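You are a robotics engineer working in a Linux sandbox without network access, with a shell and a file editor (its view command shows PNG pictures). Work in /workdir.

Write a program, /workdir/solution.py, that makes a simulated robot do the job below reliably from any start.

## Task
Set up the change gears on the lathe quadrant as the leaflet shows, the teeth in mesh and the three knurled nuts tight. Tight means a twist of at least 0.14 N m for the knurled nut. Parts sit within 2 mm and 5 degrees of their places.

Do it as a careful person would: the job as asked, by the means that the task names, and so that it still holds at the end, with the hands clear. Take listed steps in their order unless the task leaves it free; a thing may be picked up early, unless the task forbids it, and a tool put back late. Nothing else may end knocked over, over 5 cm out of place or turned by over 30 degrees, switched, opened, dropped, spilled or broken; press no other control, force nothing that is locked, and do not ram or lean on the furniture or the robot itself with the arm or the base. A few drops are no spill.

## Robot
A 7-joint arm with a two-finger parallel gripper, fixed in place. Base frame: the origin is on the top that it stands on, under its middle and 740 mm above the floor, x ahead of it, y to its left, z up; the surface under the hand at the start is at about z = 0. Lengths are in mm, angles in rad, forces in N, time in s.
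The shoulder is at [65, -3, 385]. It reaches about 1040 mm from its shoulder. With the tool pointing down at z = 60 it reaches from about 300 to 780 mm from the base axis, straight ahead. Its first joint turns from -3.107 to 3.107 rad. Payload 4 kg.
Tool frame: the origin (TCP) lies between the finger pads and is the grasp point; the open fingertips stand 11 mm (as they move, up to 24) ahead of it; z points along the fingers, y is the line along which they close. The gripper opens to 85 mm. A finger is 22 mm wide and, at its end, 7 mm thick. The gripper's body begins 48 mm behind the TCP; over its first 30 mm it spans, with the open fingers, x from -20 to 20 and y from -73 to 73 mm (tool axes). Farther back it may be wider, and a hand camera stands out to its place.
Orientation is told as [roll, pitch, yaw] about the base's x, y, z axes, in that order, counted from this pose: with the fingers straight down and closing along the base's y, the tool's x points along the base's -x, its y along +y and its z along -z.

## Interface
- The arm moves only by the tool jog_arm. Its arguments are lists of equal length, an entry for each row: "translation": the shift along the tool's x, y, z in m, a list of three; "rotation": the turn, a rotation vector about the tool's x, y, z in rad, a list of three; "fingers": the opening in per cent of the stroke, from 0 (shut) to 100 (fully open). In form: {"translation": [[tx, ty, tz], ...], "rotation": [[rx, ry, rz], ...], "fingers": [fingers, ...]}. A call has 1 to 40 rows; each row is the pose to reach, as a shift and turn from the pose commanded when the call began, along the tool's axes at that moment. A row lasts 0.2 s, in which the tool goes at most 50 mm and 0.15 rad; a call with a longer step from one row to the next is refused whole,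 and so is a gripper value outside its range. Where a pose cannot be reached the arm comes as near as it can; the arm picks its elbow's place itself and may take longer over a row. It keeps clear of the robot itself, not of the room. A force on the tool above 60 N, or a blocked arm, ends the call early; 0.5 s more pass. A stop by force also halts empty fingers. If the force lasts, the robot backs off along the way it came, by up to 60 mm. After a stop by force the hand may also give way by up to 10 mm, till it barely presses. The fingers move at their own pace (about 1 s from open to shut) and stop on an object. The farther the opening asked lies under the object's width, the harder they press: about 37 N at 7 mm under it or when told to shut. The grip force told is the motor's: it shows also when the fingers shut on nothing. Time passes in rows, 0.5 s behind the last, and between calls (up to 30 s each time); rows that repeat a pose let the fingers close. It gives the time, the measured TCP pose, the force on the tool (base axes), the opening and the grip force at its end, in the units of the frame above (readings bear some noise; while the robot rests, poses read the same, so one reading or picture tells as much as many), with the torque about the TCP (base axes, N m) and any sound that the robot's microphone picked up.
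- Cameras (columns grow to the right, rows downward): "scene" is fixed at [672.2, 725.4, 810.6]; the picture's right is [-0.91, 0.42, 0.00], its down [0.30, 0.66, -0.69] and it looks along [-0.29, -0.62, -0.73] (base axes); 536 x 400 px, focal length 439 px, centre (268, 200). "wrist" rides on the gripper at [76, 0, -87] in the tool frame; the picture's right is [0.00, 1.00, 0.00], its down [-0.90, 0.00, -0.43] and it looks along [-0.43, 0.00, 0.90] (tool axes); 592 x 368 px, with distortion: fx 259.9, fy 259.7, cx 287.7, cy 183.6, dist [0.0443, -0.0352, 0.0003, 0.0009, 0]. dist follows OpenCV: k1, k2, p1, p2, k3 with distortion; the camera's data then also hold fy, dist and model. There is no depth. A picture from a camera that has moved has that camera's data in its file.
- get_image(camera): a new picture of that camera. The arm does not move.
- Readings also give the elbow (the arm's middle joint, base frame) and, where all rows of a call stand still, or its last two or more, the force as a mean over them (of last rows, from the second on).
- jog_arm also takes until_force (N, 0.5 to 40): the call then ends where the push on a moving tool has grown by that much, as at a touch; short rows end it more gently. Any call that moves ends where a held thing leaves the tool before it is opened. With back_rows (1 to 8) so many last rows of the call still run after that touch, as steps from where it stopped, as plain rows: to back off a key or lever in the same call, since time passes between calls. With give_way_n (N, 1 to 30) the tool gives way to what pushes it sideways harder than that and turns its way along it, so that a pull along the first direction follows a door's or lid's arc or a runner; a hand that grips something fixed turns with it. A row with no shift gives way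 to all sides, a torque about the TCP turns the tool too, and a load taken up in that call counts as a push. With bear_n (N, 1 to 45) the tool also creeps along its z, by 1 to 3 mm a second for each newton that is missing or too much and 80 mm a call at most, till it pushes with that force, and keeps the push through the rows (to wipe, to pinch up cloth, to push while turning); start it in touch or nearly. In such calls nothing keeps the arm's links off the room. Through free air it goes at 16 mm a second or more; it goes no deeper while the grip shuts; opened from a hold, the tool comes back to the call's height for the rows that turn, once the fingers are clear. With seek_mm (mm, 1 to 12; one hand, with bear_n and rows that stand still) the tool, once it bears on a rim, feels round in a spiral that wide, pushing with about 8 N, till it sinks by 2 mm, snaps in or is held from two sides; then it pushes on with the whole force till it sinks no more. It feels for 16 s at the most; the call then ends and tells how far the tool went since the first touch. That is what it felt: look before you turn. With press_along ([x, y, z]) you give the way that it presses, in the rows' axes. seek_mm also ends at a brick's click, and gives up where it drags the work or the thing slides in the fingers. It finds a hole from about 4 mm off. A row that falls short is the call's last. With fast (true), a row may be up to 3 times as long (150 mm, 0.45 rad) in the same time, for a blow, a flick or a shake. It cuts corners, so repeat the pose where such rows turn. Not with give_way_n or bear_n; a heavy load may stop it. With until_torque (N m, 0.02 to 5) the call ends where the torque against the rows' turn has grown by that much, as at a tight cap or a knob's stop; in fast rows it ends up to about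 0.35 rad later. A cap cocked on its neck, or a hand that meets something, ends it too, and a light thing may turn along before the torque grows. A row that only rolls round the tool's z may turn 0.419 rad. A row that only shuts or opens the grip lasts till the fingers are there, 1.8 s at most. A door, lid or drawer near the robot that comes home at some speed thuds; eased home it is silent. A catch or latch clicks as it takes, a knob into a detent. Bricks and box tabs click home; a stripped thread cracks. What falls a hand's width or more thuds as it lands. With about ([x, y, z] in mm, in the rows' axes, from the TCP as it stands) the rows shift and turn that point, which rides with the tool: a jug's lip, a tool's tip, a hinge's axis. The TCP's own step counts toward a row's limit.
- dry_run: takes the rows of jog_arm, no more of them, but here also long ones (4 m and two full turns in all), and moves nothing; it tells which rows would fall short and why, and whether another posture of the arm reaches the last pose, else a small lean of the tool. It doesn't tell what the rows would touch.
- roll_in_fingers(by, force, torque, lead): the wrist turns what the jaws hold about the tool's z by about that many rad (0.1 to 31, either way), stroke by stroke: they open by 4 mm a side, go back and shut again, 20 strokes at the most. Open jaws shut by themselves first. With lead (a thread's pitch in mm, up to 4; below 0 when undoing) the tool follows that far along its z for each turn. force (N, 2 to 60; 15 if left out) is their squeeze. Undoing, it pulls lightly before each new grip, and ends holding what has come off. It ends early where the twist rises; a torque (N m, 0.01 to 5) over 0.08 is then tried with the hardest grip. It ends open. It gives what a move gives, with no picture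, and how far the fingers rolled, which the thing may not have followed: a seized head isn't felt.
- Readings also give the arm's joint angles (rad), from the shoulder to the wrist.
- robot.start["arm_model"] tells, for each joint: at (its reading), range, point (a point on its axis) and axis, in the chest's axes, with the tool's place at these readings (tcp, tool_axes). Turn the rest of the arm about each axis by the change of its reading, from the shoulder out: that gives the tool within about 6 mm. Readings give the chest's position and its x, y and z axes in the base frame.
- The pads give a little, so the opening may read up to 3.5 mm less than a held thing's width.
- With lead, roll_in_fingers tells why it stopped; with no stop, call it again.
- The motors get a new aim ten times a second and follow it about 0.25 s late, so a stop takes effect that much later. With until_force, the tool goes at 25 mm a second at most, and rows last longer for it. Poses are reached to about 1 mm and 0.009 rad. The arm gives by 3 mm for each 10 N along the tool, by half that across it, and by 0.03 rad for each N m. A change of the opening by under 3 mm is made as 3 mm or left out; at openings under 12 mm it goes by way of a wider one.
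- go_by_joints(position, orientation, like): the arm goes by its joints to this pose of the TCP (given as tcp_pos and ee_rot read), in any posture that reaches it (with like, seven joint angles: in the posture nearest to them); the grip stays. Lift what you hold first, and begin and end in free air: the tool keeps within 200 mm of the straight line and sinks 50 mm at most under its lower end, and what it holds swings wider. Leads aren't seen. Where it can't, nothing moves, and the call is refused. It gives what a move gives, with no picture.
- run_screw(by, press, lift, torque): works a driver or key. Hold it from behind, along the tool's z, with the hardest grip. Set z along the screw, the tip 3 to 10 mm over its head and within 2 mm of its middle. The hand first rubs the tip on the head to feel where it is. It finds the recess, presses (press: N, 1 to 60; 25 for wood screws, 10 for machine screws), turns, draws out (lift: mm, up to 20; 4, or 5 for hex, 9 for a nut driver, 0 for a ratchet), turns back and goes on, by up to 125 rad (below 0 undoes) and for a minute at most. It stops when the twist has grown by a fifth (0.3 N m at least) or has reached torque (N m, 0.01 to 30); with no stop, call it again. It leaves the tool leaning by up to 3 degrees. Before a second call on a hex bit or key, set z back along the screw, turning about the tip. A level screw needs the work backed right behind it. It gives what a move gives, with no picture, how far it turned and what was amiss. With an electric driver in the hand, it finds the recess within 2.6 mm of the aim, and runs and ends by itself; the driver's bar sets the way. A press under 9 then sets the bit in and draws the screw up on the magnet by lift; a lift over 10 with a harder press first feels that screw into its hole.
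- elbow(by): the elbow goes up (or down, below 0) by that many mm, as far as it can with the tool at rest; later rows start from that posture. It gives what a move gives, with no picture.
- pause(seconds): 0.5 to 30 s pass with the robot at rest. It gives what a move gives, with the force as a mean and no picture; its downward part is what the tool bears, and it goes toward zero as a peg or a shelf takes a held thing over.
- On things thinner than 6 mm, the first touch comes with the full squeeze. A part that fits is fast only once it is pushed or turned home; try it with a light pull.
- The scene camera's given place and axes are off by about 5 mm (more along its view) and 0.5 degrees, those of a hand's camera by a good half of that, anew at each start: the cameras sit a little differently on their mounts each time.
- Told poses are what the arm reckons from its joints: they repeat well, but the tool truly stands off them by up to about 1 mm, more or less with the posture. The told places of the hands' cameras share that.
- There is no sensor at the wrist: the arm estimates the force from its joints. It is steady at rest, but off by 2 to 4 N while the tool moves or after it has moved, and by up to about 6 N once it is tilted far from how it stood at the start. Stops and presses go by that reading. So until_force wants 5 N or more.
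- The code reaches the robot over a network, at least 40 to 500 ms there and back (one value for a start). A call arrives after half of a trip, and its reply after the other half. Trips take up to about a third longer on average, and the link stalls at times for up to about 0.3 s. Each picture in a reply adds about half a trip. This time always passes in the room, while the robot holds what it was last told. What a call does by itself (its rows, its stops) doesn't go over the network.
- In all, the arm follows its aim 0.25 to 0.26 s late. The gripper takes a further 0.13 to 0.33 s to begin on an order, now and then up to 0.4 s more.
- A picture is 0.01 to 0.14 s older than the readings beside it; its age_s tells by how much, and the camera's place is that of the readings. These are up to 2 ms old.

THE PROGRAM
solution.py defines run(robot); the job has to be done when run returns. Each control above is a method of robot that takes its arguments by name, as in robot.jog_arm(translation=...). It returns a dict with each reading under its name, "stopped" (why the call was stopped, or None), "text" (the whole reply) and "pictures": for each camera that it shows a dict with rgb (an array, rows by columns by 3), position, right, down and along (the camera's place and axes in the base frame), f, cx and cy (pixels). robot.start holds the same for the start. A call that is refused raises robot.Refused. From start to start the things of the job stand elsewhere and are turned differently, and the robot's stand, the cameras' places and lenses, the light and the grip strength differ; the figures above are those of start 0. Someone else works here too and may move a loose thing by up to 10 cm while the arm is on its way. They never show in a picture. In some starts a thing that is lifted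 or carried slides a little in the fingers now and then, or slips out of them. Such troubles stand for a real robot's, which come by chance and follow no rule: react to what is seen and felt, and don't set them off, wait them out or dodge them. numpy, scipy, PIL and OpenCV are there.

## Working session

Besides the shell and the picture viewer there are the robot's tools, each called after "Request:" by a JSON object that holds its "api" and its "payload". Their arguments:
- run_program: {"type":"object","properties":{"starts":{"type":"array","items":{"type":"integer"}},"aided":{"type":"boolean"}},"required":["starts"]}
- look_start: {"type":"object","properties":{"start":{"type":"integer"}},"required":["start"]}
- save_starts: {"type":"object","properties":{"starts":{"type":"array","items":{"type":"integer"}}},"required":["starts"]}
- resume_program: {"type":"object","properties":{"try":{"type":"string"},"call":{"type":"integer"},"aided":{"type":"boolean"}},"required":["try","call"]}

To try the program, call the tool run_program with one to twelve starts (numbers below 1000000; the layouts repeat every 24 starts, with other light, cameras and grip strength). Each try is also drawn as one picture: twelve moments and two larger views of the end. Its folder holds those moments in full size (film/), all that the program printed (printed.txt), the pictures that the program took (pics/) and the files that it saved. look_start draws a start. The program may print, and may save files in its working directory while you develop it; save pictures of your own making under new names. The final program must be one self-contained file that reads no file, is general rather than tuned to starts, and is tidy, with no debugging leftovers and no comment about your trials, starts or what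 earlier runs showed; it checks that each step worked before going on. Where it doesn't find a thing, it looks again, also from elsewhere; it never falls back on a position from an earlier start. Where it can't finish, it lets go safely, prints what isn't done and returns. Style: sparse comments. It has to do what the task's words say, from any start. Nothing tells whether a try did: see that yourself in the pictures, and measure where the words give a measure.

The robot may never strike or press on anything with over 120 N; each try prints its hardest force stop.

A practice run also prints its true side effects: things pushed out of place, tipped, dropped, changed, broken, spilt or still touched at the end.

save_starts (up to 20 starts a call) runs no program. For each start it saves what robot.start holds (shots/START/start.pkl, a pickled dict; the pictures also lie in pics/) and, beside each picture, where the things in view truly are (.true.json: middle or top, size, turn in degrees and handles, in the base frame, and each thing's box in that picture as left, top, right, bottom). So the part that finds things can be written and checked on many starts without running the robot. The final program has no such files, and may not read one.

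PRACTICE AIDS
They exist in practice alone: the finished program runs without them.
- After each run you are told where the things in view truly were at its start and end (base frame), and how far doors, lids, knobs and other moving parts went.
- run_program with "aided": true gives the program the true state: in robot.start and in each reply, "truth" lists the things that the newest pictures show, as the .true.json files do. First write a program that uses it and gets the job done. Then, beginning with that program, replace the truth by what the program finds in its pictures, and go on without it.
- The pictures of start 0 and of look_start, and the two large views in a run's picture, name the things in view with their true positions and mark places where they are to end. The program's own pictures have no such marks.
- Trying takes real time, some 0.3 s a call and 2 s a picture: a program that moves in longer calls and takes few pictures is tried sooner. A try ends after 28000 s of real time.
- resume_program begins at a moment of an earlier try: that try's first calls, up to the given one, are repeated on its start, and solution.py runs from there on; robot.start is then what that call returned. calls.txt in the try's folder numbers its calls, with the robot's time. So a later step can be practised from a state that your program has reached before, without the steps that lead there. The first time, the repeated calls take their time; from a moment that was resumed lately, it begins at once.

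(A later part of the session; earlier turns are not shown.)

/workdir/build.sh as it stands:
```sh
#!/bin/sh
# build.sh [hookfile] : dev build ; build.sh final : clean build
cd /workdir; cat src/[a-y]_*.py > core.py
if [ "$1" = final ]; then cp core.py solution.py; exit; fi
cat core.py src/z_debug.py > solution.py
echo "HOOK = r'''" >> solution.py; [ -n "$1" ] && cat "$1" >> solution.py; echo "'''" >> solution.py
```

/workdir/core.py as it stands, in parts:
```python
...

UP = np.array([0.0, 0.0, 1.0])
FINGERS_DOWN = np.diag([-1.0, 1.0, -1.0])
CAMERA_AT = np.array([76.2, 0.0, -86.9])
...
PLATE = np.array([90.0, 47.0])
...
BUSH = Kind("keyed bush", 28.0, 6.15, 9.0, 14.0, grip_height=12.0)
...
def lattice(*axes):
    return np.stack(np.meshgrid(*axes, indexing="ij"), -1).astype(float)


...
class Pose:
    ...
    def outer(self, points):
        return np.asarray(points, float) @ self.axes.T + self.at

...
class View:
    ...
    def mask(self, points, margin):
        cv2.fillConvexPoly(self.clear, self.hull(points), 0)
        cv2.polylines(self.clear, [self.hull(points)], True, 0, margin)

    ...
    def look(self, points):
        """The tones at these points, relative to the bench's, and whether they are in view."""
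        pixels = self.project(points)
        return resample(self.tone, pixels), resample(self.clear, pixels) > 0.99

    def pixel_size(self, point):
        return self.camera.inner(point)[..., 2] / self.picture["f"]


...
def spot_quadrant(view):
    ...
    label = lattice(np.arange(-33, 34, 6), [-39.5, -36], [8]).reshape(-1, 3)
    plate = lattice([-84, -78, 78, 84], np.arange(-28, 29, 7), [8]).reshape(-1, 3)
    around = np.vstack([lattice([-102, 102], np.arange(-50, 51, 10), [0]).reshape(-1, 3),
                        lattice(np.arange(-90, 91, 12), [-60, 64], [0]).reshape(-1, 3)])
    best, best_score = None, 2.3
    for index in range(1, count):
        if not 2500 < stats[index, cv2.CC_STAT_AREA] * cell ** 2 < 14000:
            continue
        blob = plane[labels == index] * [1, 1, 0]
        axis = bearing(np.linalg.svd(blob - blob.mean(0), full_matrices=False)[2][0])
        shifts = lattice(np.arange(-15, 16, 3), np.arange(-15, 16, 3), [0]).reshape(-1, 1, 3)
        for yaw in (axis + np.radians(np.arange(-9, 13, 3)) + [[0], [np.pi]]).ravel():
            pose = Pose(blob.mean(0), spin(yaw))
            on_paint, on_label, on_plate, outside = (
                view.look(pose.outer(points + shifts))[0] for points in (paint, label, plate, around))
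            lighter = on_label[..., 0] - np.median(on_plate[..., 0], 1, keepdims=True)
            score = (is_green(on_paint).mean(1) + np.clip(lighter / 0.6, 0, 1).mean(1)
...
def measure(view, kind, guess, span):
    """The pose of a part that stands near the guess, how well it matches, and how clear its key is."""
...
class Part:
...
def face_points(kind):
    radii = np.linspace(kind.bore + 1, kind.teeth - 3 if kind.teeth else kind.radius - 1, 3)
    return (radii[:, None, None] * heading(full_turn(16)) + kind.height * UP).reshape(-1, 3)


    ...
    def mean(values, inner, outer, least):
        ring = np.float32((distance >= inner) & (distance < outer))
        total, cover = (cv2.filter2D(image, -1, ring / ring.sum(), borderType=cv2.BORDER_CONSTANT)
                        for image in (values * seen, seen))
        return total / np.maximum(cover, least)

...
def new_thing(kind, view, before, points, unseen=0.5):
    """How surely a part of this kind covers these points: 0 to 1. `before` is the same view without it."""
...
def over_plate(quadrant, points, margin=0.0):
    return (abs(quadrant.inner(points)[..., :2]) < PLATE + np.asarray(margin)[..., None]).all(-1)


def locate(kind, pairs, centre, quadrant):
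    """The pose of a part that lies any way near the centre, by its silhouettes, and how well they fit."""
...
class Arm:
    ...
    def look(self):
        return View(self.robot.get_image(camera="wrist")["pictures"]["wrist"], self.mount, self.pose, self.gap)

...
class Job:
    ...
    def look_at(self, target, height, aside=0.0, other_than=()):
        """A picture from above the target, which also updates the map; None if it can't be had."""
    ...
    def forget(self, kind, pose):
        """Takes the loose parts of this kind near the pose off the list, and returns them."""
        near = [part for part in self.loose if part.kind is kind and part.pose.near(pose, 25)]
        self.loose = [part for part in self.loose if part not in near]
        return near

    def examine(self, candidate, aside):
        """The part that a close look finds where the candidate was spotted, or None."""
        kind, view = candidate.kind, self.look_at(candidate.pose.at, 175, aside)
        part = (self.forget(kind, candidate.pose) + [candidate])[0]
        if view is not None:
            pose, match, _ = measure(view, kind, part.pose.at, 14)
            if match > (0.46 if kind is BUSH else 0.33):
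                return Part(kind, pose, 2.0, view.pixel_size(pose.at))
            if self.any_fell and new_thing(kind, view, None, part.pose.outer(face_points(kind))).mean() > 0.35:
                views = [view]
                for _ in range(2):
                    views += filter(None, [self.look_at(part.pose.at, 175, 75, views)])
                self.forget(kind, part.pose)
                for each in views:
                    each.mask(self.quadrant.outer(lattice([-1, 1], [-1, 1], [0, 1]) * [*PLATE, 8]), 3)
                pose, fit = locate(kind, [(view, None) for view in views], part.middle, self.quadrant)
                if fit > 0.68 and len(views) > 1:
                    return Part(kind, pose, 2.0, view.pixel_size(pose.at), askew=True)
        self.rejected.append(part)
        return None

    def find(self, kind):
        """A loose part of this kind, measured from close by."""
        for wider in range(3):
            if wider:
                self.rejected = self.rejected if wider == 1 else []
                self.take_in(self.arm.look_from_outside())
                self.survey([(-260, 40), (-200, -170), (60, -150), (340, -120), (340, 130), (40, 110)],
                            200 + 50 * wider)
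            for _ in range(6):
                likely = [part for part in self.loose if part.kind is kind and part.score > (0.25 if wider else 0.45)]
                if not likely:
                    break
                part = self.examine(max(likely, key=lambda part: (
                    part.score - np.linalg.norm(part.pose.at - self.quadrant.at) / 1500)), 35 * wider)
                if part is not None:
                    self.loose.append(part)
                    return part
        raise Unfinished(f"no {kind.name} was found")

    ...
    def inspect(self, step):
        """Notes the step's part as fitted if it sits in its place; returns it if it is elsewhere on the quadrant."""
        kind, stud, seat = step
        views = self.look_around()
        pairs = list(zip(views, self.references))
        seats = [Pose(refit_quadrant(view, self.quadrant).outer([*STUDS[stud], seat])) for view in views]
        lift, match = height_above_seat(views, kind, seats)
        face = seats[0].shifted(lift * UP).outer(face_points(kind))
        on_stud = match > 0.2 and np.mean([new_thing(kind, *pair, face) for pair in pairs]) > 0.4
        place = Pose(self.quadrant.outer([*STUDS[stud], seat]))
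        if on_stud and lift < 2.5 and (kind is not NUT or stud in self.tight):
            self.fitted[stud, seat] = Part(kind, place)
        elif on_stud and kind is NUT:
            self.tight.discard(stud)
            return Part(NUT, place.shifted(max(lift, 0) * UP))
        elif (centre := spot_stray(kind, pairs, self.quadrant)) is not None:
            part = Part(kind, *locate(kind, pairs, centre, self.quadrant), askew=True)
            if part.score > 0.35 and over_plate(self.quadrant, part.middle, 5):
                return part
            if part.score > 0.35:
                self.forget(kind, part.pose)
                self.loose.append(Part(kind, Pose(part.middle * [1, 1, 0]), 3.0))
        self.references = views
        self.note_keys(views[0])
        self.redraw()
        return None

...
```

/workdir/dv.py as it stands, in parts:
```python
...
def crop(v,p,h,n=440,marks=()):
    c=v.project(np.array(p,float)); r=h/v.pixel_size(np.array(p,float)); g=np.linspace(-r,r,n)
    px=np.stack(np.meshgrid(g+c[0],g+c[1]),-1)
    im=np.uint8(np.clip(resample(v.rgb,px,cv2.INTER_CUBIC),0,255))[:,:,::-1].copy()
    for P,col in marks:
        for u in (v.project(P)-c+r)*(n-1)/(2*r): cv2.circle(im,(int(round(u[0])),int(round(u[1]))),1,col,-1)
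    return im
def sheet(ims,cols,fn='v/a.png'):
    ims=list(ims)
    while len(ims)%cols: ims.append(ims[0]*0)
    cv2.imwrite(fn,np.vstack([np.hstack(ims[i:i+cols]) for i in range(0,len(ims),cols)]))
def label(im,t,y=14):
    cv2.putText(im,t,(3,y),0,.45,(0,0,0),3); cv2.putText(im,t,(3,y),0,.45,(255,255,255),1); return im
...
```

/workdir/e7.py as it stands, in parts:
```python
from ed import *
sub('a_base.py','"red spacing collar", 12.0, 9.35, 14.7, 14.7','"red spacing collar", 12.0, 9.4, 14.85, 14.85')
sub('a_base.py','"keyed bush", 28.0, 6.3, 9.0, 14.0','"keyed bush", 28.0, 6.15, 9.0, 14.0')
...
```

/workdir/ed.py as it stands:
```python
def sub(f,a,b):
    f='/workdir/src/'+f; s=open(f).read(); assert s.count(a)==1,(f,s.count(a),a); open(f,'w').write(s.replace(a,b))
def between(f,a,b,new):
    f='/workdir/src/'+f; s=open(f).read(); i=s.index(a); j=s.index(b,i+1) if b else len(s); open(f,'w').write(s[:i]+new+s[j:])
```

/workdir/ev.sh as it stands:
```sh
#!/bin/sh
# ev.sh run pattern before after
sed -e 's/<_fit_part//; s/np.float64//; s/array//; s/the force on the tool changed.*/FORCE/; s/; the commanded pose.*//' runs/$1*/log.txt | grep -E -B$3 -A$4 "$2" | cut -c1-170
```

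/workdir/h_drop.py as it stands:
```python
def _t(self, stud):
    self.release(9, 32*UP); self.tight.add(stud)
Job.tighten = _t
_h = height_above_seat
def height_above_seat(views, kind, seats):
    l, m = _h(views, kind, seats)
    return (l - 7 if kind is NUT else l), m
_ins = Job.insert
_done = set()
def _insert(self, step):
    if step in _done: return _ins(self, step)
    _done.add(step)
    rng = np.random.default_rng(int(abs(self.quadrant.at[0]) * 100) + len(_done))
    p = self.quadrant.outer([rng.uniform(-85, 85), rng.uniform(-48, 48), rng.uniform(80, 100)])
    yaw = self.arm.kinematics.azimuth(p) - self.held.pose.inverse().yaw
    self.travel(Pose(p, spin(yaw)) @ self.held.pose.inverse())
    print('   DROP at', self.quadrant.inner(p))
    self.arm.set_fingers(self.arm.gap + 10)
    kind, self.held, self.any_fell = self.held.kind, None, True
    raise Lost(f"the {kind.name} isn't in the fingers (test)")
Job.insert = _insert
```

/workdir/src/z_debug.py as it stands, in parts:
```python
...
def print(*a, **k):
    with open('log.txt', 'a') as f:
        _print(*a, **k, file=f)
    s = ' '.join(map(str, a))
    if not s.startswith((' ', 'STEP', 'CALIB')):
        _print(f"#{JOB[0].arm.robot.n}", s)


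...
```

```bash
cd /workdir && grep -h "   locate" runs/*/log.txt | grep -v -E "q\[ ?-(40|49|50)" | cut -c1-120 | head -70; python3 - <<'E'
import glob,re,collections,numpy as np
d=collections.defaultdict(list)
for f in sorted(glob.glob('/workdir/runs/0[12]*/log.txt')):
    L=open(f).read().split('\n')
    for i,l in enumerate(L):
        m=re.match(r'   measure (.*?) \[.*?\] (\S+) (\S+) (\S+)( \(array\(\[\s*(\S+?)\s*,\s*(\S+?)\s*\])?',l)
        if m:
            real = m[5] is not None and np.hypot(float(m[6]),float(m[7]))<2
            d[m[1],real].append(float(m[3]))
for k in sorted(d): v=np.sort(d[k]); print(k,len(v),v[:8] if k[1] else v[-10:], np.median(v))
E
```

```text
   locate keyed bush q[ 97.75 -60.26  75.28] tilt 69 fit 0.00 true d[  98.4  -144.34   61.28] tilt 0 0.3s
   locate keyed bush q[121.73 -21.7   20.41] tilt 2 fit 0.92 true d[-3.64  4.24  8.41] tilt 102 0.3s
   locate keyed bush q[121.5  -19.77  20.47] tilt 9 fit 0.91 true d[-3.88  6.17  8.47] tilt 102 0.3s
   locate keyed bush q[120.33 -21.09  23.12] tilt 3 fit 0.91 true d[-5.04  4.84 11.12] tilt 102 0.3s
   locate keyed bush q[120.71 -21.24  20.48] tilt 6 fit 0.93 true d[-4.66  4.7   8.48] tilt 102 0.3s
   locate keyed bush q[126.09 -25.32  13.42] tilt 101 fit 0.96 true d[0.71 0.62 1.42] tilt 102 0.3s
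   locate keyed bush q[ 98.89 -61.52  76.84] tilt 49 fit 0.00 true d[-34.46 -31.6   64.84] tilt 102 0.3s
   locate keyed bush q[134.22 -29.53  11.69] tilt 102 fit 0.83 true d[ 0.85  0.42 -0.31] tilt 102 0.3s
   locate keyed bush q[-54.65  83.57  11.75] tilt 102 fit 0.86 true d[ 0.91  0.39 -0.25] tilt 102 0.3s
   locate keyed bush q[ 97.75 -60.26  75.28] tilt 69 fit 0.00 true d[ 98.4  -70.34  35.28] tilt 0 0.4s
   locate keyed bush q[ 97.75 -60.26  75.28] tilt 69 fit 0.00 true d[ 22.4  102.66  63.28] tilt 102 0.3s
   locate keyed bush q[  76.56 -163.55   11.68] tilt 102 fit 0.85 true d[ 1.28 -0.65 -0.32] tilt 102 0.3s
   locate black iron gear q[112.2  -57.44  72.08] tilt 71 fit 0.00 true d[ 140.85 -265.51   66.08] tilt 180 0.2s
   locate bright steel gear q[14.04 97.92 10.56] tilt 11 fit 0.88 true d[ 0.59 -0.22  4.56] tilt 180 0.2s
   locate bright steel gear q[13.18 96.08 14.  ] tilt 19 fit 0.84 true d[-0.27 -2.06  8.  ] tilt 180 0.2s
   locate bright steel gear q[13.14 96.65 12.24] tilt 15 fit 0.87 true d[-0.31 -1.49  6.24] tilt 180 0.2s
   locate bright steel gear q[14.6  96.31 13.48] tilt 18 fit 0.87 true d[ 1.15 -1.83  7.48] tilt 180 0.2s
   locate bright steel gear q[107.2  -49.94  72.08] tilt 71 fit 0.00 true d[ 107.84 -149.01   66.08] tilt 180 0.2s
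   locate red spacing collar q[100.21 -61.07  74.72] tilt 62 fit 0.00 true d[132.86  82.85  68.72] tilt 180 0.2s
   locate yellow brass gear q[107.2  -54.94  72.08] tilt 71 fit 0.00 true d[ 95.84 119.99  66.08] tilt 0 0.2s
   locate brown fiber gear q[78.64 88.74 27.81] tilt 90 fit 0.68 0.2s
   locate brown fiber gear q[107.16  77.76   7.14] tilt 2 fit 0.94 true d[ 0.72 -0.31  1.14] tilt 180 0.2s
   locate red spacing collar q[100.21 -61.07  74.72] tilt 62 fit 0.00 true d[-41.14  -7.15  68.72] tilt 0 0.2s
   locate knurled nut q[ 97.75 -57.76  75.28] tilt 69 fit 0.00 true d[-69.6  -80.84  67.28] tilt 0 0.2s
   locate knurled nut q[ 97.75 -57.76  75.28] tilt 69 fit 0.00 true d[-69.6  -80.84  67.28] tilt 0 0.2s
   locate knurled nut q[ 97.75 -57.76  75.28] tilt 69 fit 0.00 true d[-69.6  -80.84  67.28] tilt 0 0.2s
   locate knurled nut q[ 98.32 -55.42  73.74] tilt 57 fit 0.00 true d[149.97 -54.49   3.74] tilt 0 0.2s
   locate knurled nut q[  3.98 119.1   12.53] tilt 82 fit 0.84 true d[ 0.51 -0.04  1.53] tilt 90 0.2s
   locate yellow brass gear q[-113.6    24.06    7.79] tilt 5 fit 0.67 true d[ 0.67 -1.8   1.79] tilt 0 0.3s
   locate keyed bush q[-82.14 -79.    14.06] tilt 0 fit 0.94 true d[ 0.51 -0.4   0.06] tilt 0 0.4s
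   locate keyed bush q[-16.75 -65.19  14.11] tilt 0 fit 0.84 true d[0.59 0.24 0.11] tilt 0 0.4s
   locate keyed bush q[-86.25 -49.05  13.94] tilt 114 fit 0.00 true d[-58.26  -9.28 -26.06] tilt 0 0.4s
   locate black iron gear q[-123.15  114.8    21.61] tilt 35 fit 0.71 true d[ 2.22 -7.15 15.61] tilt 180 0.2s
   locate bright steel gear q[-1.88  7.49 53.43] tilt 31 fit 0.76 true d[-0.59  0.24 -2.57] tilt 22 0.2s
   locate bright steel gear q[ -31.55 -122.08    8.36] tilt 6 fit 0.89 true d[0.95 0.37 2.36] tilt 0 0.2s
   locate red spacing collar q[42.98 38.91 15.25] tilt 10 fit 0.84 true d[0.37 0.84 1.25] tilt 180 0.2s
   locate brown fiber gear q[ 22.14 -68.13  14.26] tilt 18 fit 0.79 true d[3.06 3.71 5.26] tilt 9 0.2s
   locate red spacing collar q[  36.42 -232.81   14.92] tilt 89 fit 0.93 true d[-0.03 -0.04  0.92] tilt 90 0.2s
   locate knurled nut q[26.82  8.27 64.27] tilt 18 fit 0.72 true d[-0.71  1.54  3.27] tilt 2 0.2s
   locate knurled nut q[-58.89 -55.03  13.09] tilt 34 fit 0.93 true d[0.9  0.18 0.09] tilt 31 0.2s
('black iron gear', np.False_) 1 [0.55] 0.55
('black iron gear', np.True_) 59 [0.38 0.42 0.42 0.42 0.42 0.43 0.43 0.43] 0.51
('bright steel gear', False) 2 [0.67 0.7 ] 0.685
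('bright steel gear', np.True_) 60 [0.55 0.57 0.59 0.6  0.62 0.63 0.63 0.64] 0.69
('brown fiber gear', False) 5 [0.04 0.09 0.45 0.46 0.63] 0.45
('brown fiber gear', np.True_) 63 [0.42 0.42 0.43 0.43 0.43 0.43 0.44 0.44] 0.54
('keyed bush', False) 33 [0.36 0.37 0.37 0.37 0.37 0.37 0.37 0.38 0.38 0.4 ] 0.35
('keyed bush', np.True_) 226 [0.4  0.47 0.48 0.49 0.5  0.51 0.51 0.51] 0.64
('knurled nut', False) 48 [0.48 0.48 0.48 0.48 0.49 0.49 0.49 0.49 0.49 0.49] 0.22
('knurled nut', np.True_) 186 [0.47 0.53 0.56 0.56 0.57 0.58 0.58 0.58] 0.66
('red spacing collar', False) 2 [0.61 0.67] 0.64
('red spacing collar', np.True_) 140 [0.3  0.48 0.48 0.49 0.54 0.54 0.55 0.56] 0.62
('yellow brass gear', False) 2 [0.56 0.58] 0.5700000000000001
('yellow brass gear', np.True_) 60 [0.47 0.48 0.5  0.5  0.52 0.53 0.53 0.54] 0.57
```

```bash
cd /workdir && python3 - <<'E'
from ed import *
between('g_job.py','    def examine(self, candidate, aside):','    def find(self, kind):','''    def examine(self, candidate, aside):
        """The part that a close look finds where the candidate was spotted, or None."""
        kind, view = candidate.kind, self.look_at(candidate.middle * LEVEL, 175, aside)
        part = (self.forget(kind, candidate.pose) + [candidate])[0]
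        if view is not None:
            guess = Pose(part.middle * LEVEL)
            pose, match, _ = measure(view, kind, guess.at, 14)
            upright = match > (0.46 if kind is BUSH else 0.33)
            doubtful = not upright or (match < 0.55 and not kind.teeth)
            if self.any_fell and doubtful and new_thing(kind, view, None, guess.outer(face_points(kind))).mean() > 0.35:
                fallen = self.examine_all_round(part, view)
                if fallen.score > 0.77 and (fallen.pose.tilt > 0.4 or not upright):
                    return Part(kind, fallen.pose, 2.0, view.pixel_size(pose.at), askew=True)
            if upright:
                return Part(kind, pose, 2.0, view.pixel_size(pose.at))
        self.rejected.append(part)
        return None

    def examine_all_round(self, part, first_view):
        """The part as it lies, by pictures from up to three sides."""
        views = [first_view]
        for _ in range(2):
            views += filter(None, [self.look_at(part.middle * LEVEL, 175, 75, views)])
        self.forget(part.kind, part.pose)
        for view in views:
            view.mask(self.quadrant.outer(lattice([-1, 1], [-1, 1], [0, 1]) * [*PLATE, 8]), 3)
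        pose, fit = locate(part.kind, [(view, None) for view in views], part.middle, self.quadrant)
        return Part(part.kind, pose, fit * (len(views) > 1))

''')
sub('g_job.py','''            if part.score > 0.35 and over_plate(self.quadrant, part.middle, 5):
                return part
''','''            leans = part.score > 0.8 and part.pose.tilt > 0.4
            if part.score > 0.35 and over_plate(self.quadrant, part.middle, kind.reach if leans else 5):
                return part
''')
sub('a_base.py','UP = np.array([0.0, 0.0, 1.0])\n','UP, LEVEL = np.array([0.0, 0.0, 1.0]), np.array([1.0, 1.0, 0.0])\n')
import glob
for f in glob.glob('src/[a-g]_*.py'):
    s=open(f).read(); s=s.replace('* [1, 1, 0]','* LEVEL'); open(f,'w').write(s)
E
sh build.sh h_drop.py; python3 -c "import solution"; grep -n "LEVEL" core.py | wc -l
```

```text
13
```

Request:
{"api": "run_program", "payload": {"starts": [3,6,2], "aided": true}}

```text
start 3: the program ran to its end; ended at 629 s after 317 calls; force stops 0; side effects: none; picture: runs/023_start3/film.png
truly, at the start (base frame, mm): keyed bush middle [114.0, 575.0, 14.0], turned -48.0 degrees; keyed bush middle [466.0, 514.0, 14.0], turned -94.0 degrees; keyed bush middle [390.0, 483.0, 14.0], turned 61.0 degrees; bright steel gear middle [-1.0, 495.0, 6.0], turned 165.0 degrees; black iron gear middle [285.0, 389.0, 6.0], turned -19.0 degrees; yellow brass gear middle [59.0, 321.0, 6.0], turned -129.0 degrees; brown fiber gear middle [123.0, 420.0, 6.0], turned -95.0 degrees; red spacing collar middle [456.0, 808.0, 6.0], turned 35.0 degrees; red spacing collar middle [411.0, 617.0, 6.0], turned 2.0 degrees; knurled nut middle [326.0, 623.0, 8.0], turned -177.0 degrees; knurled nut middle [200.0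, 620.0, 8.0], turned -104.0 degrees; knurled nut middle [520.0, 725.0, 8.0], turned -34.0 degrees; pump dowel middle [-69.0, 250.0, 29.0], turned -45.0 degrees
truly, at the end (base frame, mm): keyed bush middle [208.0, 476.0, 40.0], turned 45.0 degrees; keyed bush middle [237.0, 520.0, 40.0], turned 45.0 degrees; keyed bush middle [316.0, 421.0, 12.0], turned -118.0 degrees; bright steel gear middle [-1.0, 495.0, 6.0], turned 165.0 degrees; black iron gear middle [285.0, 389.0, 6.0], turned -19.0 degrees; yellow brass gear middle [59.0, 321.0, 6.0], turned -129.0 degrees; brown fiber gear middle [123.0, 420.0, 6.0], turned -95.0 degrees; red spacing collar middle [456.0, 808.0, 6.0], turned 35.0 degrees; red spacing collar middle [411.0, 617.0, 6.0], turned 2.0 degrees; knurled nut middle [326.0, 623.0, 8.0], turned -177.0 degrees; knurled nut middle [200.0, 620.0, 8.0], turned -104.0 degrees; knurled nut middle [520.0, 725.0, 8.0], turned -34.0 degrees; hex drive shaft middle [-103.0, 216.0, 53.0], turned 45.0 degrees; brass thumb nut middle [-127.0, 311.0, 11.0], turned -45.0 degrees; pump dowel middle [-69.0, 250.0, 29.0], turned -45.0 degrees; brass thumb nut middle [-195.0, 244.0, 11.0], turned -45.0 degrees
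#27 the keyed bush isn't in the fingers; trying again
#48 the keyed bush isn't in the fingers (test); trying again
#95 the keyed bush isn't in the fingers (test); trying again
#225 Stopped: no keyed bush was found. Not fitted: keyed bush (right stud), black iron gear (middle stud), bright steel gear (left stud), red spacing collar (right stud), yellow brass gear (middle stud), brown fiber gear (right stud), red spacing collar (left stud), knurled nut (left stud), knurled nut (middle stud), knurled nut (right stud).

start 6: the program ran to its end; ended at 1359 s after 421 calls; force stops 1, the hardest at 90 N; side effects: none; picture: runs/023_start6/film.png
truly, at the start (base frame, mm): keyed bush middle [814.0, -288.0, 14.0], turned 68.0 degrees; keyed bush middle [444.0, -394.0, 14.0], turned 31.0 degrees; keyed bush middle [631.0, -307.0, 14.0], turned 161.0 degrees; bright steel gear middle [614.0, -161.0, 6.0], turned -100.0 degrees; black iron gear middle [382.0, -195.0, 6.0], turned 83.0 degrees; yellow brass gear middle [415.0, 82.0, 6.0], turned -124.0 degrees; brown fiber gear middle [293.0, -64.0, 6.0], turned 109.0 degrees; red spacing collar middle [555.0, -266.0, 6.0], turned 179.0 degrees; red spacing collar middle [518.0, 15.0, 6.0], turned 92.0 degrees; knurled nut middle [395.0, -32.0, 8.0], turned -104.0 degrees; knurled nut middle [596.0, -80.0, 8.0], turned -111.0 degrees; knurled nut middle [416.0, -278.0, 8.0], turned 64.0 degrees
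truly, at the end (base frame, mm): keyed bush middle [485.0, -131.0, 40.0], turned -45.0 degrees; keyed bush middle [441.0, -102.0, 40.0], turned -45.0 degrees; keyed bush middle [291.0, -20.0, 11.0], turned -75.0 degrees; bright steel gear middle [614.0, -161.0, 6.0], turned -100.0 degrees; black iron gear middle [382.0, -195.0, 6.0], turned 83.0 degrees; yellow brass gear middle [415.0, 82.0, 6.0], turned -124.0 degrees; brown fiber gear middle [293.0, -65.0, 6.0], turned 108.0 degrees; red spacing collar middle [555.0, -266.0, 6.0], turned 179.0 degrees; red spacing collar middle [518.0, 15.0, 6.0], turned 92.0 degrees; knurled nut middle [396.0, -29.0, 8.0], turned -110.0 degrees; knurled nut middle [596.0, -80.0, 8.0], turned -111.0 degrees; knurled nut middle [416.0, -278.0, 8.0], turned 64.0 degrees; hex drive shaft middle [161.0, 240.0, 53.0], turned -32.0 degrees; pump dowel middle [203.0, 225.0, 29.0], turned -126.0 degrees; carbon vane middle [177.0, 181.0, 18.0], turned -34.0 degrees; brass thumb nut middle [276.0, 233.0, 11.0], turned -135.0 degrees
#44 the keyed bush isn't in the fingers (test); trying again
#92 the keyed bush isn't in the fingers; trying again
#115 the keyed bush isn't in the fingers (test); trying again
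#316 the keyed bush isn't in the fingers; trying again
#419 Stopped: no keyed bush was found. Not fitted: keyed bush (right stud), black iron gear (middle stud), bright steel gear (left stud), red spacing collar (right stud), yellow brass gear (middle stud), brown fiber gear (right stud), red spacing collar (left stud), knurled nut (left stud), knurled nut (middle stud), knurled nut (right stud).

start 2: the program ran to its end; ended at 2419 s after 866 calls; force stops 0; side effects: none; picture: runs/023_start2/film.png
truly, at the start (base frame, mm): keyed bush middle [649.0, 410.0, 14.0], turned 40.0 degrees; keyed bush middle [361.0, 130.0, 14.0], turned -46.0 degrees; keyed bush middle [435.0, 324.0, 14.0], turned 155.0 degrees; bright steel gear middle [231.0, 317.0, 6.0], turned -159.0 degrees; black iron gear middle [567.0, 112.0, 6.0], turned -47.0 degrees; yellow brass gear middle [219.0, 230.0, 6.0], turned 20.0 degrees; brown fiber gear middle [420.0, 36.0, 6.0], turned 159.0 degrees; red spacing collar middle [562.0, 265.0, 6.0], turned -110.0 degrees; red spacing collar middle [561.0, 402.0, 6.0], turned -45.0 degrees; knurled nut middle [619.0, 299.0, 8.0], turned -79.0 degrees; knurled nut middle [475.0, 410.0, 8.0], turned -13.0 degrees; knurled nut middle [688.0, 231.0, 8.0], turned -37.0 degrees
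truly, at the end (base frame, mm): keyed bush middle [482.0, 235.0, 40.0], turned 3.0 degrees; bright steel gear middle [384.0, 240.0, 36.0], turned -2.0 degrees; black iron gear middle [435.0, 250.0, 36.0], turned 4.0 degrees; yellow brass gear middle [435.0, 250.0, 48.0], turned 1.0 degrees; brown fiber gear middle [482.0, 234.0, 48.0], turned 5.0 degrees; red spacing collar middle [384.0, 239.0, 48.0], turned 2.0 degrees; knurled nut middle [384.0, 239.0, 70.0], turned -71.0 degrees; knurled nut middle [409.0, 196.0, 16.0], turned -156.0 degrees; knurled nut middle [435.0, 250.0, 70.0], turned -72.0 degrees; change gear leaflet middle [427.0, 571.0, 133.0], turned 0.0 degrees; vane holder middle [-20.0, 235.0, 7.0], turned 0.0 degrees
#29 the keyed bush isn't in the fingers (test); trying again
#96 the keyed bush isn't in the fingers (test); trying again
#107 the keyed bush can't be reached; trying again
#113 the keyed bush can't be reached; trying again
#119 the keyed bush can't be reached; trying again
#125 the keyed bush can't be reached; trying again
#220 the keyed bush isn't in the fingers (test); trying again
#288 the black iron gear isn't in the fingers (test); trying again
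#309 the black iron gear isn't in the fingers; trying again
#355 the bright steel gear isn't in the fingers (test); trying again
#405 the red spacing collar isn't in the fingers (test); trying again
#470 the yellow brass gear isn't in the fingers (test); trying again
#515 the brown fiber gear isn't in the fingers (test); trying again
solution.py:726: RuntimeWarning: invalid value encountered in power
  agreed = cv2.blur(np.float32(np.prod(maps, 0)), (3, 3)) ** (1 / len(maps))
#578 the red spacing collar isn't in the fingers (test); trying again
#640 the knurled nut isn't in the fingers (test); trying again
#684 the knurled nut isn't in the fingers (test); trying again
#748 the knurled nut isn't in the fingers (test); trying again
#759 the knurled nut can't be reached; trying again
#765 the knurled nut can't be reached; trying again
#771 the knurled nut can't be reached; trying again
#777 the knurled nut can't be reached; trying again
#783 the knurled nut can't be reached; trying again
#789 the knurled nut can't be reached; trying again
#795 the knurled nut can't be reached; trying again
#801 the knurled nut can't be reached; trying again
#807 the knurled nut can't be reached; trying again
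#813 the knurled nut can't be reached; trying again
#819 the knurled nut can't be reached; trying again
#825 the knurled nut can't be reached; trying again
#831 the knurled nut can't be reached; trying again
#837 the knurled nut can't be reached; trying again
#843 the knurled nut can't be reached; trying again
#849 the knurled nut can't be reached; trying again
#855 the knurled nut can't be reached; trying again
#861 the knurled nut can't be reached; trying again
#861 Stopped: the knurled nut wouldn't go on. Not fitted: knurled nut (right stud).
```

```bash
cd /workdir && for s in 3 6; do echo == $s; grep -v REFUSED runs/023_start$s/log.txt | grep -v -E "^  #" | cut -c1-150 | tail -42; done; ./ev.sh 023_start6 FORCE 4 5 | grep -v REFUSED | head -60
```

```text
== 3
   spot_stray False 0.1s
   measure keyed bush [379.49 473.17   0.  ] 59.7 0.61 0.39 (array([0.49, 0.17]), np.float64(-0.3))
   measure keyed bush [379.67 473.04   0.  ] 60.2 0.65 0.75 (array([0.67, 0.04]), np.float64(0.2))
   DROP at [ 46.93 -29.76  85.45]
the keyed bush isn't in the fingers (test); trying again
   height_above_seat [-3.    0.31] 0.0s
   spot_stray False 0.1s
   measure keyed bush [113.62 575.29   0.  ] -48.2 0.66 0.37 (array([-0.38,  0.29]), np.float64(-0.2))
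   measure keyed bush [114.23 574.75   0.  ] -48.3 0.61 0.78 (array([ 0.23, -0.25]), np.float64(-0.3))
   fit_in_hand [-0.46  0.09 -0.08] [0.   0.08 0.43] 0.1s
   height_above_seat [0.   0.64] 0.0s
   on left keyed bush dz 0.0 yaw err 2.2 key-part 0.0
STEP ('keyed bush', 'middle', 26.0) 199
   measure keyed bush [466.8  514.92   0.  ] -94.8 0.58 0.55 (array([0.8 , 0.92]), np.float64(-0.8))
   measure keyed bush [466.53 514.04   0.  ] -92.3 0.65 0.72 (array([0.53, 0.04]), np.float64(1.7))
   DROP at [48.36 -7.21 95.79]
the keyed bush isn't in the fingers (test); trying again
   height_above_seat [-3.    0.31] 0.0s
   spot_stray [47.5 -5.  22. ] 0.1s
   locate keyed bush q[47.5  -4.58 18.57] tilt 176 fit 0.73 true d[ -0.09   1.28 -21.43] tilt 0 0.4s
   on left keyed bush dz 0.0 yaw err 2.2 key-part 0.0
   height_above_seat [-2.    0.31] 0.0s
   spot_stray False 0.1s
   on left keyed bush dz 0.0 yaw err 1.6 key-part 0.0
   measure keyed bush [386.78 435.45   0.  ] -110.2 0.32 0.16
   measure keyed bush [385.84 418.32   0.  ] -131.9 0.39 0.25 (array([-0.16, -0.68]), np.float64(38.1))
   locate keyed bush q[  35.03 -166.49   11.67] tilt 102 fit 0.89 true d[0.59 0.98 0.67] tilt 102 0.4s
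   measure keyed bush [395.66 453.32   0.  ] 164.5 0.63 0.38 (array([0.66, 0.32]), np.float64(0.5))
   measure keyed bush [395.15 453.13   0.  ] 163.6 0.69 0.71 (array([0.15, 0.13]), np.float64(-0.4))
   fit_in_hand [-0.37  0.1  -0.06] [ 0.    0.08 -0.07] 0.1s
   height_above_seat [0.   0.62] 0.0s
   on left keyed bush dz 0.0 yaw err 1.5 key-part 0.0
   on middle keyed bush dz 0.0 yaw err 0.2 key-part 0.0
STEP ('keyed bush', 'right', 26.0) 462
   measure keyed bush [-125.96  312.05    0.  ] 50.6 0.37 0.02
   locate keyed bush q[-406.08  119.86   16.1 ] tilt 9 fit 0.71 true d[-335.8  -165.49  -23.9 ] tilt 0 0.5s
   measure keyed bush [-190.88  243.03    0.  ] 60.9 0.36 0.09
   locate keyed bush q[-501.15  119.84   16.79] tilt 13 fit 0.72 true d[-403.   -232.73  -23.21] tilt 0 0.3s
   measure keyed bush [-124.29  315.58    0.  ] -33.4 0.31 0.08
   measure keyed bush [-127.57  316.81    0.  ] -6.8 0.32 0.06
   locate keyed bush q[-406.29  120.32   16.26] tilt 10 fit 0.70 true d[-336.27 -165.31  -23.74] tilt 0 0.4s
Stopped: no keyed bush was found. Not fitted: keyed bush (right stud), black iron gear (middle stud), bright steel gear (left stud), red spacing colla
== 6
   locate keyed bush q[-498.49  119.75   16.32] tilt 11 fit 0.72 true d[-83.17 317.47   5.32] tilt 102 0.5s
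   measure keyed bush [276.61 240.44   0.  ] -0.5 0.33 0.08
   measure keyed bush [233.5  180.06   0.  ] 78.2 0.21 0.06
   measure keyed bush [357.89 -25.93   0.  ] -55.1 0.4 0.2 (array([-2.11,  4.07]), np.float64(-152.1))
   locate keyed bush q[-159.49   -6.8    11.92] tilt 101 fit 0.87 true d[-0.5   0.48 -0.08] tilt 102 0.4s
   measure keyed bush [ 341.22 -312.99    0.  ] 24.5 0.58 0.36 (array([0.22, 0.01]), np.float64(-1.5))
   measure keyed bush [ 341.88 -313.28    0.  ] 25.8 0.73 0.78 (array([ 0.88, -0.28]), np.float64(-0.2))
   fit_in_hand [-0.18  0.11 -0.06] [-0.    0.1   0.35] 0.1s
   height_above_seat [0.   0.65] 0.0s
   on left keyed bush dz 0.0 yaw err 1.4 key-part 0.0
   on middle keyed bush dz 0.0 yaw err -1.0 key-part 0.0
STEP ('keyed bush', 'right', 26.0) 722
   measure keyed bush [289.89 -17.45   0.  ] -32.0 0.42 0.21 (array([-2.11,  0.55]), np.float64(26.0))
   locate keyed bush q[-215.68  -46.25   11.72] tilt 102 fit 0.51 true d[-0.14  0.23  0.72] tilt 102 0.5s
   measure keyed bush [274.81 229.56   0.  ] 115.9 0.38 0.07
   locate keyed bush q[-404.96  119.05   16.26] tilt 10 fit 0.71 true d[-17.44 250.93   5.26] tilt 102 0.5s
   measure keyed bush [206.29 299.96   0.  ] 11.8 0.37 0.04
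   locate keyed bush q[-498.66  120.14   15.96] tilt 9 fit 0.71 true d[-83.02 317.86   4.96] tilt 102 0.5s
   measure keyed bush [290.2  -18.01   0.  ] 0.2 0.48 0.31 (array([-1.8 , -0.01]), np.float64(58.2))
   locate keyed bush q[-215.6   -46.24   12.55] tilt 106 fit 0.45 true d[-0.08  0.17  1.55] tilt 102 0.4s
   measure keyed bush [291.6  -19.33   0.  ] -102.2 0.41 0.33 (array([-0.4 , -1.33]), np.float64(-44.2))
the keyed bush isn't in the fingers; trying again
   height_above_seat [-1.    0.29] 0.0s
   spot_stray False 0.1s
   on left keyed bush dz 0.0 yaw err 1.7 key-part 0.0
   on middle keyed bush dz 0.0 yaw err -0.1 key-part 0.0
   measure keyed bush [292.77 -22.46   0.  ] 179.7 0.38 0.43 (array([ 1.77, -2.46]), np.float64(-105.3))
   locate keyed bush q[-214.94  -48.11   11.85] tilt 101 fit 0.51 true d[0.07 0.38 0.85] tilt 102 0.4s
   measure keyed bush [278.4  231.56   0.  ] -114.4 0.4 0.07
   locate keyed bush q[-404.98  120.28   16.43] tilt 11 fit 0.72 true d[-15.59 253.81   5.43] tilt 102 0.4s
   measure keyed bush [208.67 298.44   0.  ] -130.4 0.37 0.03
   locate keyed bush q[-498.88  119.99   16.23] tilt 10 fit 0.71 true d[-82.28 319.91   5.23] tilt 102 0.5s
   measure keyed bush [272.99 239.46   0.  ] -151.9 0.33 0.06
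   measure keyed bush [289.86 -18.76   0.  ] -21.6 0.45 0.22 (array([-1.14,  1.24]), np.float64(53.4))
   locate keyed bush q[-214.97  -48.48   11.85] tilt 103 fit 0.45 true d[-0.21  0.14  0.85] tilt 102 0.5s
   measure keyed bush [278.23 241.34   0.  ] 159.8 0.32 0.07
   locate keyed bush q[-400.58  116.25   12.9 ] tilt 96 fit 0.68 true d[-15.32 247.85   1.9 ] tilt 102 0.5s
   measure keyed bush [203.71 289.01   0.  ] 68.8 0.4 0.3
   locate keyed bush q[-498.36  119.79   15.33] tilt 6 fit 0.70 true d[-82.05 319.4    4.33] tilt 102 0.4s
   measure keyed bush [266.74 226.67   0.  ] 36.1 0.42 0.3
   locate keyed bush q[-404.64  120.59   17.05] tilt 14 fit 0.72 true d[-15.12 253.79   6.05] tilt 102 0.5s
Stopped: no keyed bush was found. Not fitted: keyed bush (right stud), black iron gear (middle stud), bright steel gear (left stud), red spacing colla
  #211 675s jog_ pick [373.7 -32.   69. ] f[ 3.8  0.9 -1.1] g17.6
  #212 677s go_b go<put_down [374.  -31.9 119.1] f[ 2.7  0.2 -0.7] g17.6
  #213 684s go_b go<put_down [ 357.1 -340.3  204.9] f[-2.6  0.1  0.4] g17.6
  #214 686s go_b go<put_down [ 330.4 -309.1   74.5] f[-3.2 -0.6  0. ] g17.6
  #215 690s jog_ put_down [ 331.2 -309.5   34.8] f[-3.9  0.   0.2] g17.3 stopped in row 12: FORCE
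  #216 692s jog_ set_fingers<release<put_down [ 331.3 -309.5   34.7] f[-3.7  0.  -0.1] g31.7
  #217 693s jog_ release<put_down [ 330.9 -309.4   76.8] f[-2.7 -0.4 -0.3] g31.7
  #218 696s jog_ set_fingers<open_hand<look_at<examine [ 331.  -309.4   76.5] f[-2.5 -0.3 -0.4] g85.1
  #219 699s go_b go<look_at<examine [ 323.1 -291.    63.6] f[-1.9  0.6  1.4] g85.1
   measure keyed bush [ 341.22 -312.99    0.  ] 24.5 0.58 0.36 (([0.22, 0.01]), (-1.5))
```

```bash
cd /workdir && cat dv.py rb.py; grep -v REFUSED runs/023_start2/log.txt | grep -v -E "^  #" | cut -c1-150 | grep -B8 -A3 "can't be reached" | head -70
```

```text
from core import *
import pickle
np.set_printoptions(precision=2,suppress=True,linewidth=200)
M4=np.array([-0.18,3.2,1.0,0.0003,0.0039,-0.0024])
def old(run,i,mount=M4):
    r=pickle.load(open(f'runs/{run}/shot{i}.pkl','rb')); return View(r['pictures']['wrist'],mount,tool_pose(r['state']),r['state']['finger_gap'])
def rect(v,pose,z,h,n=440):
    g=np.linspace(-h,h,n); P=lattice(-g,-g,[z])[:,:,0]
    return np.uint8(np.clip(resample(v.rgb,v.project(pose.outer(P)),cv2.INTER_CUBIC),0,255))[:,:,::-1].copy()
def crop(v,p,h,n=440,marks=()):
    c=v.project(np.array(p,float)); r=h/v.pixel_size(np.array(p,float)); g=np.linspace(-r,r,n)
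    px=np.stack(np.meshgrid(g+c[0],g+c[1]),-1)
    im=np.uint8(np.clip(resample(v.rgb,px,cv2.INTER_CUBIC),0,255))[:,:,::-1].copy()
    for P,col in marks:
        for u in (v.project(P)-c+r)*(n-1)/(2*r): cv2.circle(im,(int(round(u[0])),int(round(u[1]))),1,col,-1)
    return im
def sheet(ims,cols,fn='v/a.png'):
    ims=list(ims)
    while len(ims)%cols: ims.append(ims[0]*0)
    cv2.imwrite(fn,np.vstack([np.hstack(ims[i:i+cols]) for i in range(0,len(ims),cols)]))
def label(im,t,y=14):
    cv2.putText(im,t,(3,y),0,.45,(0,0,0),3); cv2.putText(im,t,(3,y),0,.45,(255,255,255),1); return im
import glob
KN={k.name:k for k in KINDS}
def views(pat,want=lambda r:True,final=True):
    for f in sorted(glob.glob(f'runs/{pat}*/views.pkl')):
        R=[]
        with open(f,'rb') as h:
            while True:
                try: R.append(pickle.load(h))
                except EOFError: break
        for r in R:
            r['run']=f.split('/')[1]; r['who']=[s for s in r['stack'] if s not in ('outer','take_in','look_at','<listcomp>','look_around')][0]
            if not want(r): continue
            pic=dict(r['pic'],rgb=cv2.imdecode(r['png'],1)); L=R[-1]
            v=View(pic,np.zeros(3)) if r['tool'] is None else View(pic,(L if final else r)['mount'].copy(),Pose(*r['tool']),r['gap'])
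            v.r=r; v.truth=r['truth']; v.q=Pose(*L['quadrant']); yield v
def tpose(t):
    return Pose(np.array([*t['centre'][:2],t['foot_top_z'][0]],float),spin(np.radians(t['yaw'])))
from dv import *
class R:
    def __init__(s,start): s.start=start
    class Refused(Exception): pass
def rebuild(run,st,upto=10**9):
    start=pickle.load(open(f'shots/{st}/start.pkl','rb'))
    job=Job(R(start)); V=list(views(run,lambda r:r['n']<=upto))
    job.adopt(V[-1].q)
    for v in V:
        if 'calibrate_camera' in v.r['stack'] or 'look_around' in v.r['stack'] or 'insert' in v.r['stack'] or 'line_up' in v.r['stack']: continue
        if v.tool is None:
            rough=spot_quadrant(v)
            if rough is None: continue
            v.mount+=job.quadrant.at-rough.at
        job.take_in(v)
    az=job.arm.kinematics.azimuth(job.quadrant.at); job.key_heading=job.quadrant.yaw+np.pi*(np.cos(job.quadrant.yaw-az)<0)
    return job,V
def put(job,pose,gap=85):
    job.arm.reading={'tcp_pos':pose.at,'ee_rot':Rotation.from_matrix(pose.axes@FINGERS_DOWN).as_euler('xyz'),'finger_gap':gap,'joint angles':job.arm.kinematics.solve(pose)}
def tmap(job):
    h=job.terrain.tight[200:700,150:600].T[::-1]
    return cv2.applyColorMap(np.uint8(np.sqrt(np.clip(h,0,300)/300)*255),cv2.COLORMAP_VIRIDIS)
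   measure keyed bush [435.49 323.89   0.  ] 154.5 0.65 0.25 (array([ 0.49, -0.11]), np.float64(-0.5))
   measure keyed bush [435.29 323.83   0.  ] 153.7 0.67 0.69 (array([ 0.29, -0.17]), np.float64(-1.3))
   DROP at [-14.13  24.75  99.89]
the keyed bush isn't in the fingers (test); trying again
   height_above_seat [-3.    0.33] 0.0s
   spot_stray [-45.   52.5  14. ] 0.1s
   locate keyed bush q[-45.3   54.5   15.03] tilt 122 fit 0.92 true d[1.03 0.3  0.03] tilt 122 0.4s
   on left keyed bush dz 0.0 yaw err -0.5 key-part 0.0
the keyed bush can't be reached; trying again
   height_above_seat [-3.    0.33] 0.0s
   spot_stray [-42.5  50.   18. ] 0.1s
   locate keyed bush q[-45.2   54.33  14.76] tilt 120 fit 0.91 true d[ 1.14  0.13 -0.24] tilt 122 0.4s
   on left keyed bush dz 0.0 yaw err -0.5 key-part 0.0
the keyed bush can't be reached; trying again
   height_above_seat [-2.    0.33] 0.0s
   spot_stray [-45.   52.5  14. ] 0.1s
   locate keyed bush q[-45.37  54.52  14.82] tilt 120 fit 0.92 true d[ 0.96  0.32 -0.18] tilt 122 0.4s
   on left keyed bush dz 0.0 yaw err -0.5 key-part 0.0
the keyed bush can't be reached; trying again
   height_above_seat [-1.    0.33] 0.0s
   spot_stray [-45.   52.5  14. ] 0.1s
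   locate keyed bush q[-45.4   54.47  15.01] tilt 122 fit 0.91 true d[0.94 0.28 0.01] tilt 122 0.4s
   on left keyed bush dz 0.0 yaw err -0.5 key-part 0.0
the keyed bush can't be reached; trying again
   height_above_seat [-2.    0.33] 0.0s
   spot_stray [-45.   52.5  14. ] 0.1s
   locate keyed bush q[-45.18  54.65  15.16] tilt 123 fit 0.91 true d[1.16 0.46 0.16] tilt 122 0.4s
--
   measure knurled nut [462.65 119.67   0.  ] 0.1 0.71 1.0 (array([ 0.65, -0.33]), np.float64(156.1))
   measure knurled nut [462.61 119.59   0.  ] 0.1 0.67 1.0 (array([ 0.61, -0.41]), np.float64(156.1))
   DROP at [-26.32 -44.21  89.22]
the knurled nut isn't in the fingers (test); trying again
   height_above_seat [9.   0.11] 0.0s
   spot_stray [-27.5 -45.   14. ] 0.1s
   locate knurled nut q[-26.45 -43.36  15.83] tilt 7 fit 0.71 true d[ 0.05  0.48 -0.17] tilt 180 0.3s
   on right brown fiber gear dz 0.0 yaw err -0.1 key-part 1.7
the knurled nut can't be reached; trying again
   height_above_seat [9.  0.1] 0.0s
   spot_stray [-27.5 -45.   10. ] 0.1s
   locate knurled nut q[-25.83 -43.48  15.78] tilt 7 fit 0.71 true d[ 0.67  0.36 -0.22] tilt 180 0.3s
   on right brown fiber gear dz 0.0 yaw err -0.1 key-part 1.7
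the knurled nut can't be reached; trying again
   height_above_seat [5.  0.1] 0.0s
   spot_stray [-27.5 -45.   14. ] 0.1s
   locate knurled nut q[-25.94 -43.54  16.24] tilt 5 fit 0.72 true d[0.56 0.3  0.24] tilt 180 0.3s
   on right brown fiber gear dz 0.0 yaw err -0.1 key-part 1.7
the knurled nut can't be reached; trying again
   height_above_seat [5.  0.1] 0.0s
   spot_stray [-27.5 -45.   14. ] 0.1s
   locate knurled nut q[-26.2  -43.63  15.67] tilt 6 fit 0.72 true d[ 0.3   0.21 -0.33] tilt 180 0.3s
   on right brown fiber gear dz 0.0 yaw err -0.1 key-part 1.7
the knurled nut can't be reached; trying again
   height_above_seat [9.   0.11] 0.0s
   spot_stray [-27.5 -45.   14. ] 0.1s
   locate knurled nut q[-26.54 -43.3   15.88] tilt 7 fit 0.71 true d[-0.03  0.54 -0.12] tilt 180 0.2s
   on right brown fiber gear dz 0.0 yaw err -0.1 key-part 1.7
the knurled nut can't be reached; trying again
   height_above_seat [9.  0.1] 0.0s
   spot_stray [-27.5 -45.   10. ] 0.1s
   locate knurled nut q[-26.28 -43.56  15.53] tilt 7 fit 0.71 true d[ 0.22  0.28 -0.47] tilt 180 0.3s
   on right brown fiber gear dz 0.0 yaw err -0.1 key-part 1.7
the knurled nut can't be reached; trying again
   height_above_seat [9.   0.11] 0.0s
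   spot_stray [-27.5 -45.   14. ] 0.1s
   locate knurled nut q[-25.95 -43.67  15.87] tilt 5 fit 0.73 true d[ 0.55  0.17 -0.13] tilt 180 0.2s
   on right brown fiber gear dz 0.0 yaw err -0.1 key-part 1.7
the knurled nut can't be reached; trying again
   height_above_seat [9.  0.1] 0.0s
   spot_stray [-27.5 -45.   14. ] 0.1s
   locate knurled nut q[-25.74 -42.93  17.43] tilt 11 fit 0.73 true d[0.76 0.91 1.43] tilt 180 0.2s
```

```bash
cd /workdir && grep -n -E "stopped" runs/023_start6/log.txt | sed -e 's/<_fit_part//' | cut -c1-260 | head; grep -n -E "^  #(31[0-9]|30[6-9]) " runs/023_start6/log.txt | cut -c1-220; cat > t20.py <<'E'
from dv import *
ims=[]
for v in views('023_start3',lambda r:r['n']>150):
    p=np.array([316,421,12.])
    if v.look(p[None])[1][0] and len(ims)<6: ims.append(label(crop(v,p,70,300),f"{v.r['n']} {v.r['who']}"))
while len(ims)<6: ims.append(ims[0]*0)
for v in views('023_start6',lambda r:r['n']>250):
    p=np.array([291,-20,11.])
    if v.r['who'].startswith('exam') and v.look(p[None])[1][0] and len(ims)<12: ims.append(label(crop(v,p,70,300),f"{v.r['n']} {v.r['who']}"))
sheet(ims,4)
E
python3 t20.py
```

```text
84:  #92 250s jog_ pick [ 632.2 -306.5   78.6] f[0.7 0.2 0.7] g0.0 stopped in row 5: the held thing left the tool; the commanded pose is now the measured one
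189:  #215 690s jog_ put_down [ 331.2 -309.5   34.8] f[-3.9  0.   0.2] g17.3 stopped in row 12: the force on the tool changed by as much as was asked; the commanded pose now lies on the r
273:  #316 993s jog_ pick [293.7 -19.7  63.9] f[ 2.4  0.1 -0.1] g0.0 stopped in row 3: the held thing left the tool; the commanded pose is now the measured one
349:  #410 1310s go_b go<look_at<examine_all_round [183.5 309.8  99.8] f[ 2.  -0.8 -0.2] g85.1 stops so far: 1, the hardest at 90 N stopped: the force on the tool passed its limit at 90 N (the readings are from after the stop); the commanded 
263:  #306 972s go_b go<look_at<examine_all_round [296.  -84.   61.1] f[ 0.9 -1.8 -1.6] g85.1
265:  #308 976s go_b go<travel<line_up [334.1 -97.7 111.2] f[-0.6 -1.  -1.8] g85.1
266:  #309 979s go_b go<travel<line_up [ 321.3 -194.5   88.3] f[ 0.4 -0.9  0.3] g85.1
267:  #310 982s go_b go<travel<line_up [292.7 -18.3 210.5] f[ 1.8 -0.2  0.6] g85.1
268:  #311 985s go_b go<travel<line_up [292.  -18.   79.5] f[ 1.2 -0.7  0.3] g85.1
270:  #313 987s jog_ take<pick<_fit_part [293.6 -20.   80.1] f[-0.5  0.4  0.4] g34.4
271:  #314 990s jog_ take<pick<_fit_part [293.3 -19.8  37.8] f[1.4 0.1 2. ] g34.4
272:  #315 992s jog_ set_fingers<take<pick [294.4 -19.5  43. ] f[ 1.8  0.3 13.3] g20.9
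273:  #316 993s jog_ pick<_fit_part [293.7 -19.7  63.9] f[ 2.4  0.1 -0.1] g0.0 stopped in row 3: the held thing left the tool; the commanded pose is now the measured one
275:  #317 995s jog_ set_fingers<recover<_fit_part [293.6 -19.8  63.9] f[ 1.8  0.1 -0.4] g36.7
276:  #318 998s jog_ rise<recover<_fit_part [293.3 -19.8 125.5] f[ 1.4 -1.2  0.3] g36.7
277:  #319 1000s jog_ set_fingers<open_hand<look_at<recover [293.2 -19.8 125.2] f[ 1.4 -1.2  0.7] g85.1
```

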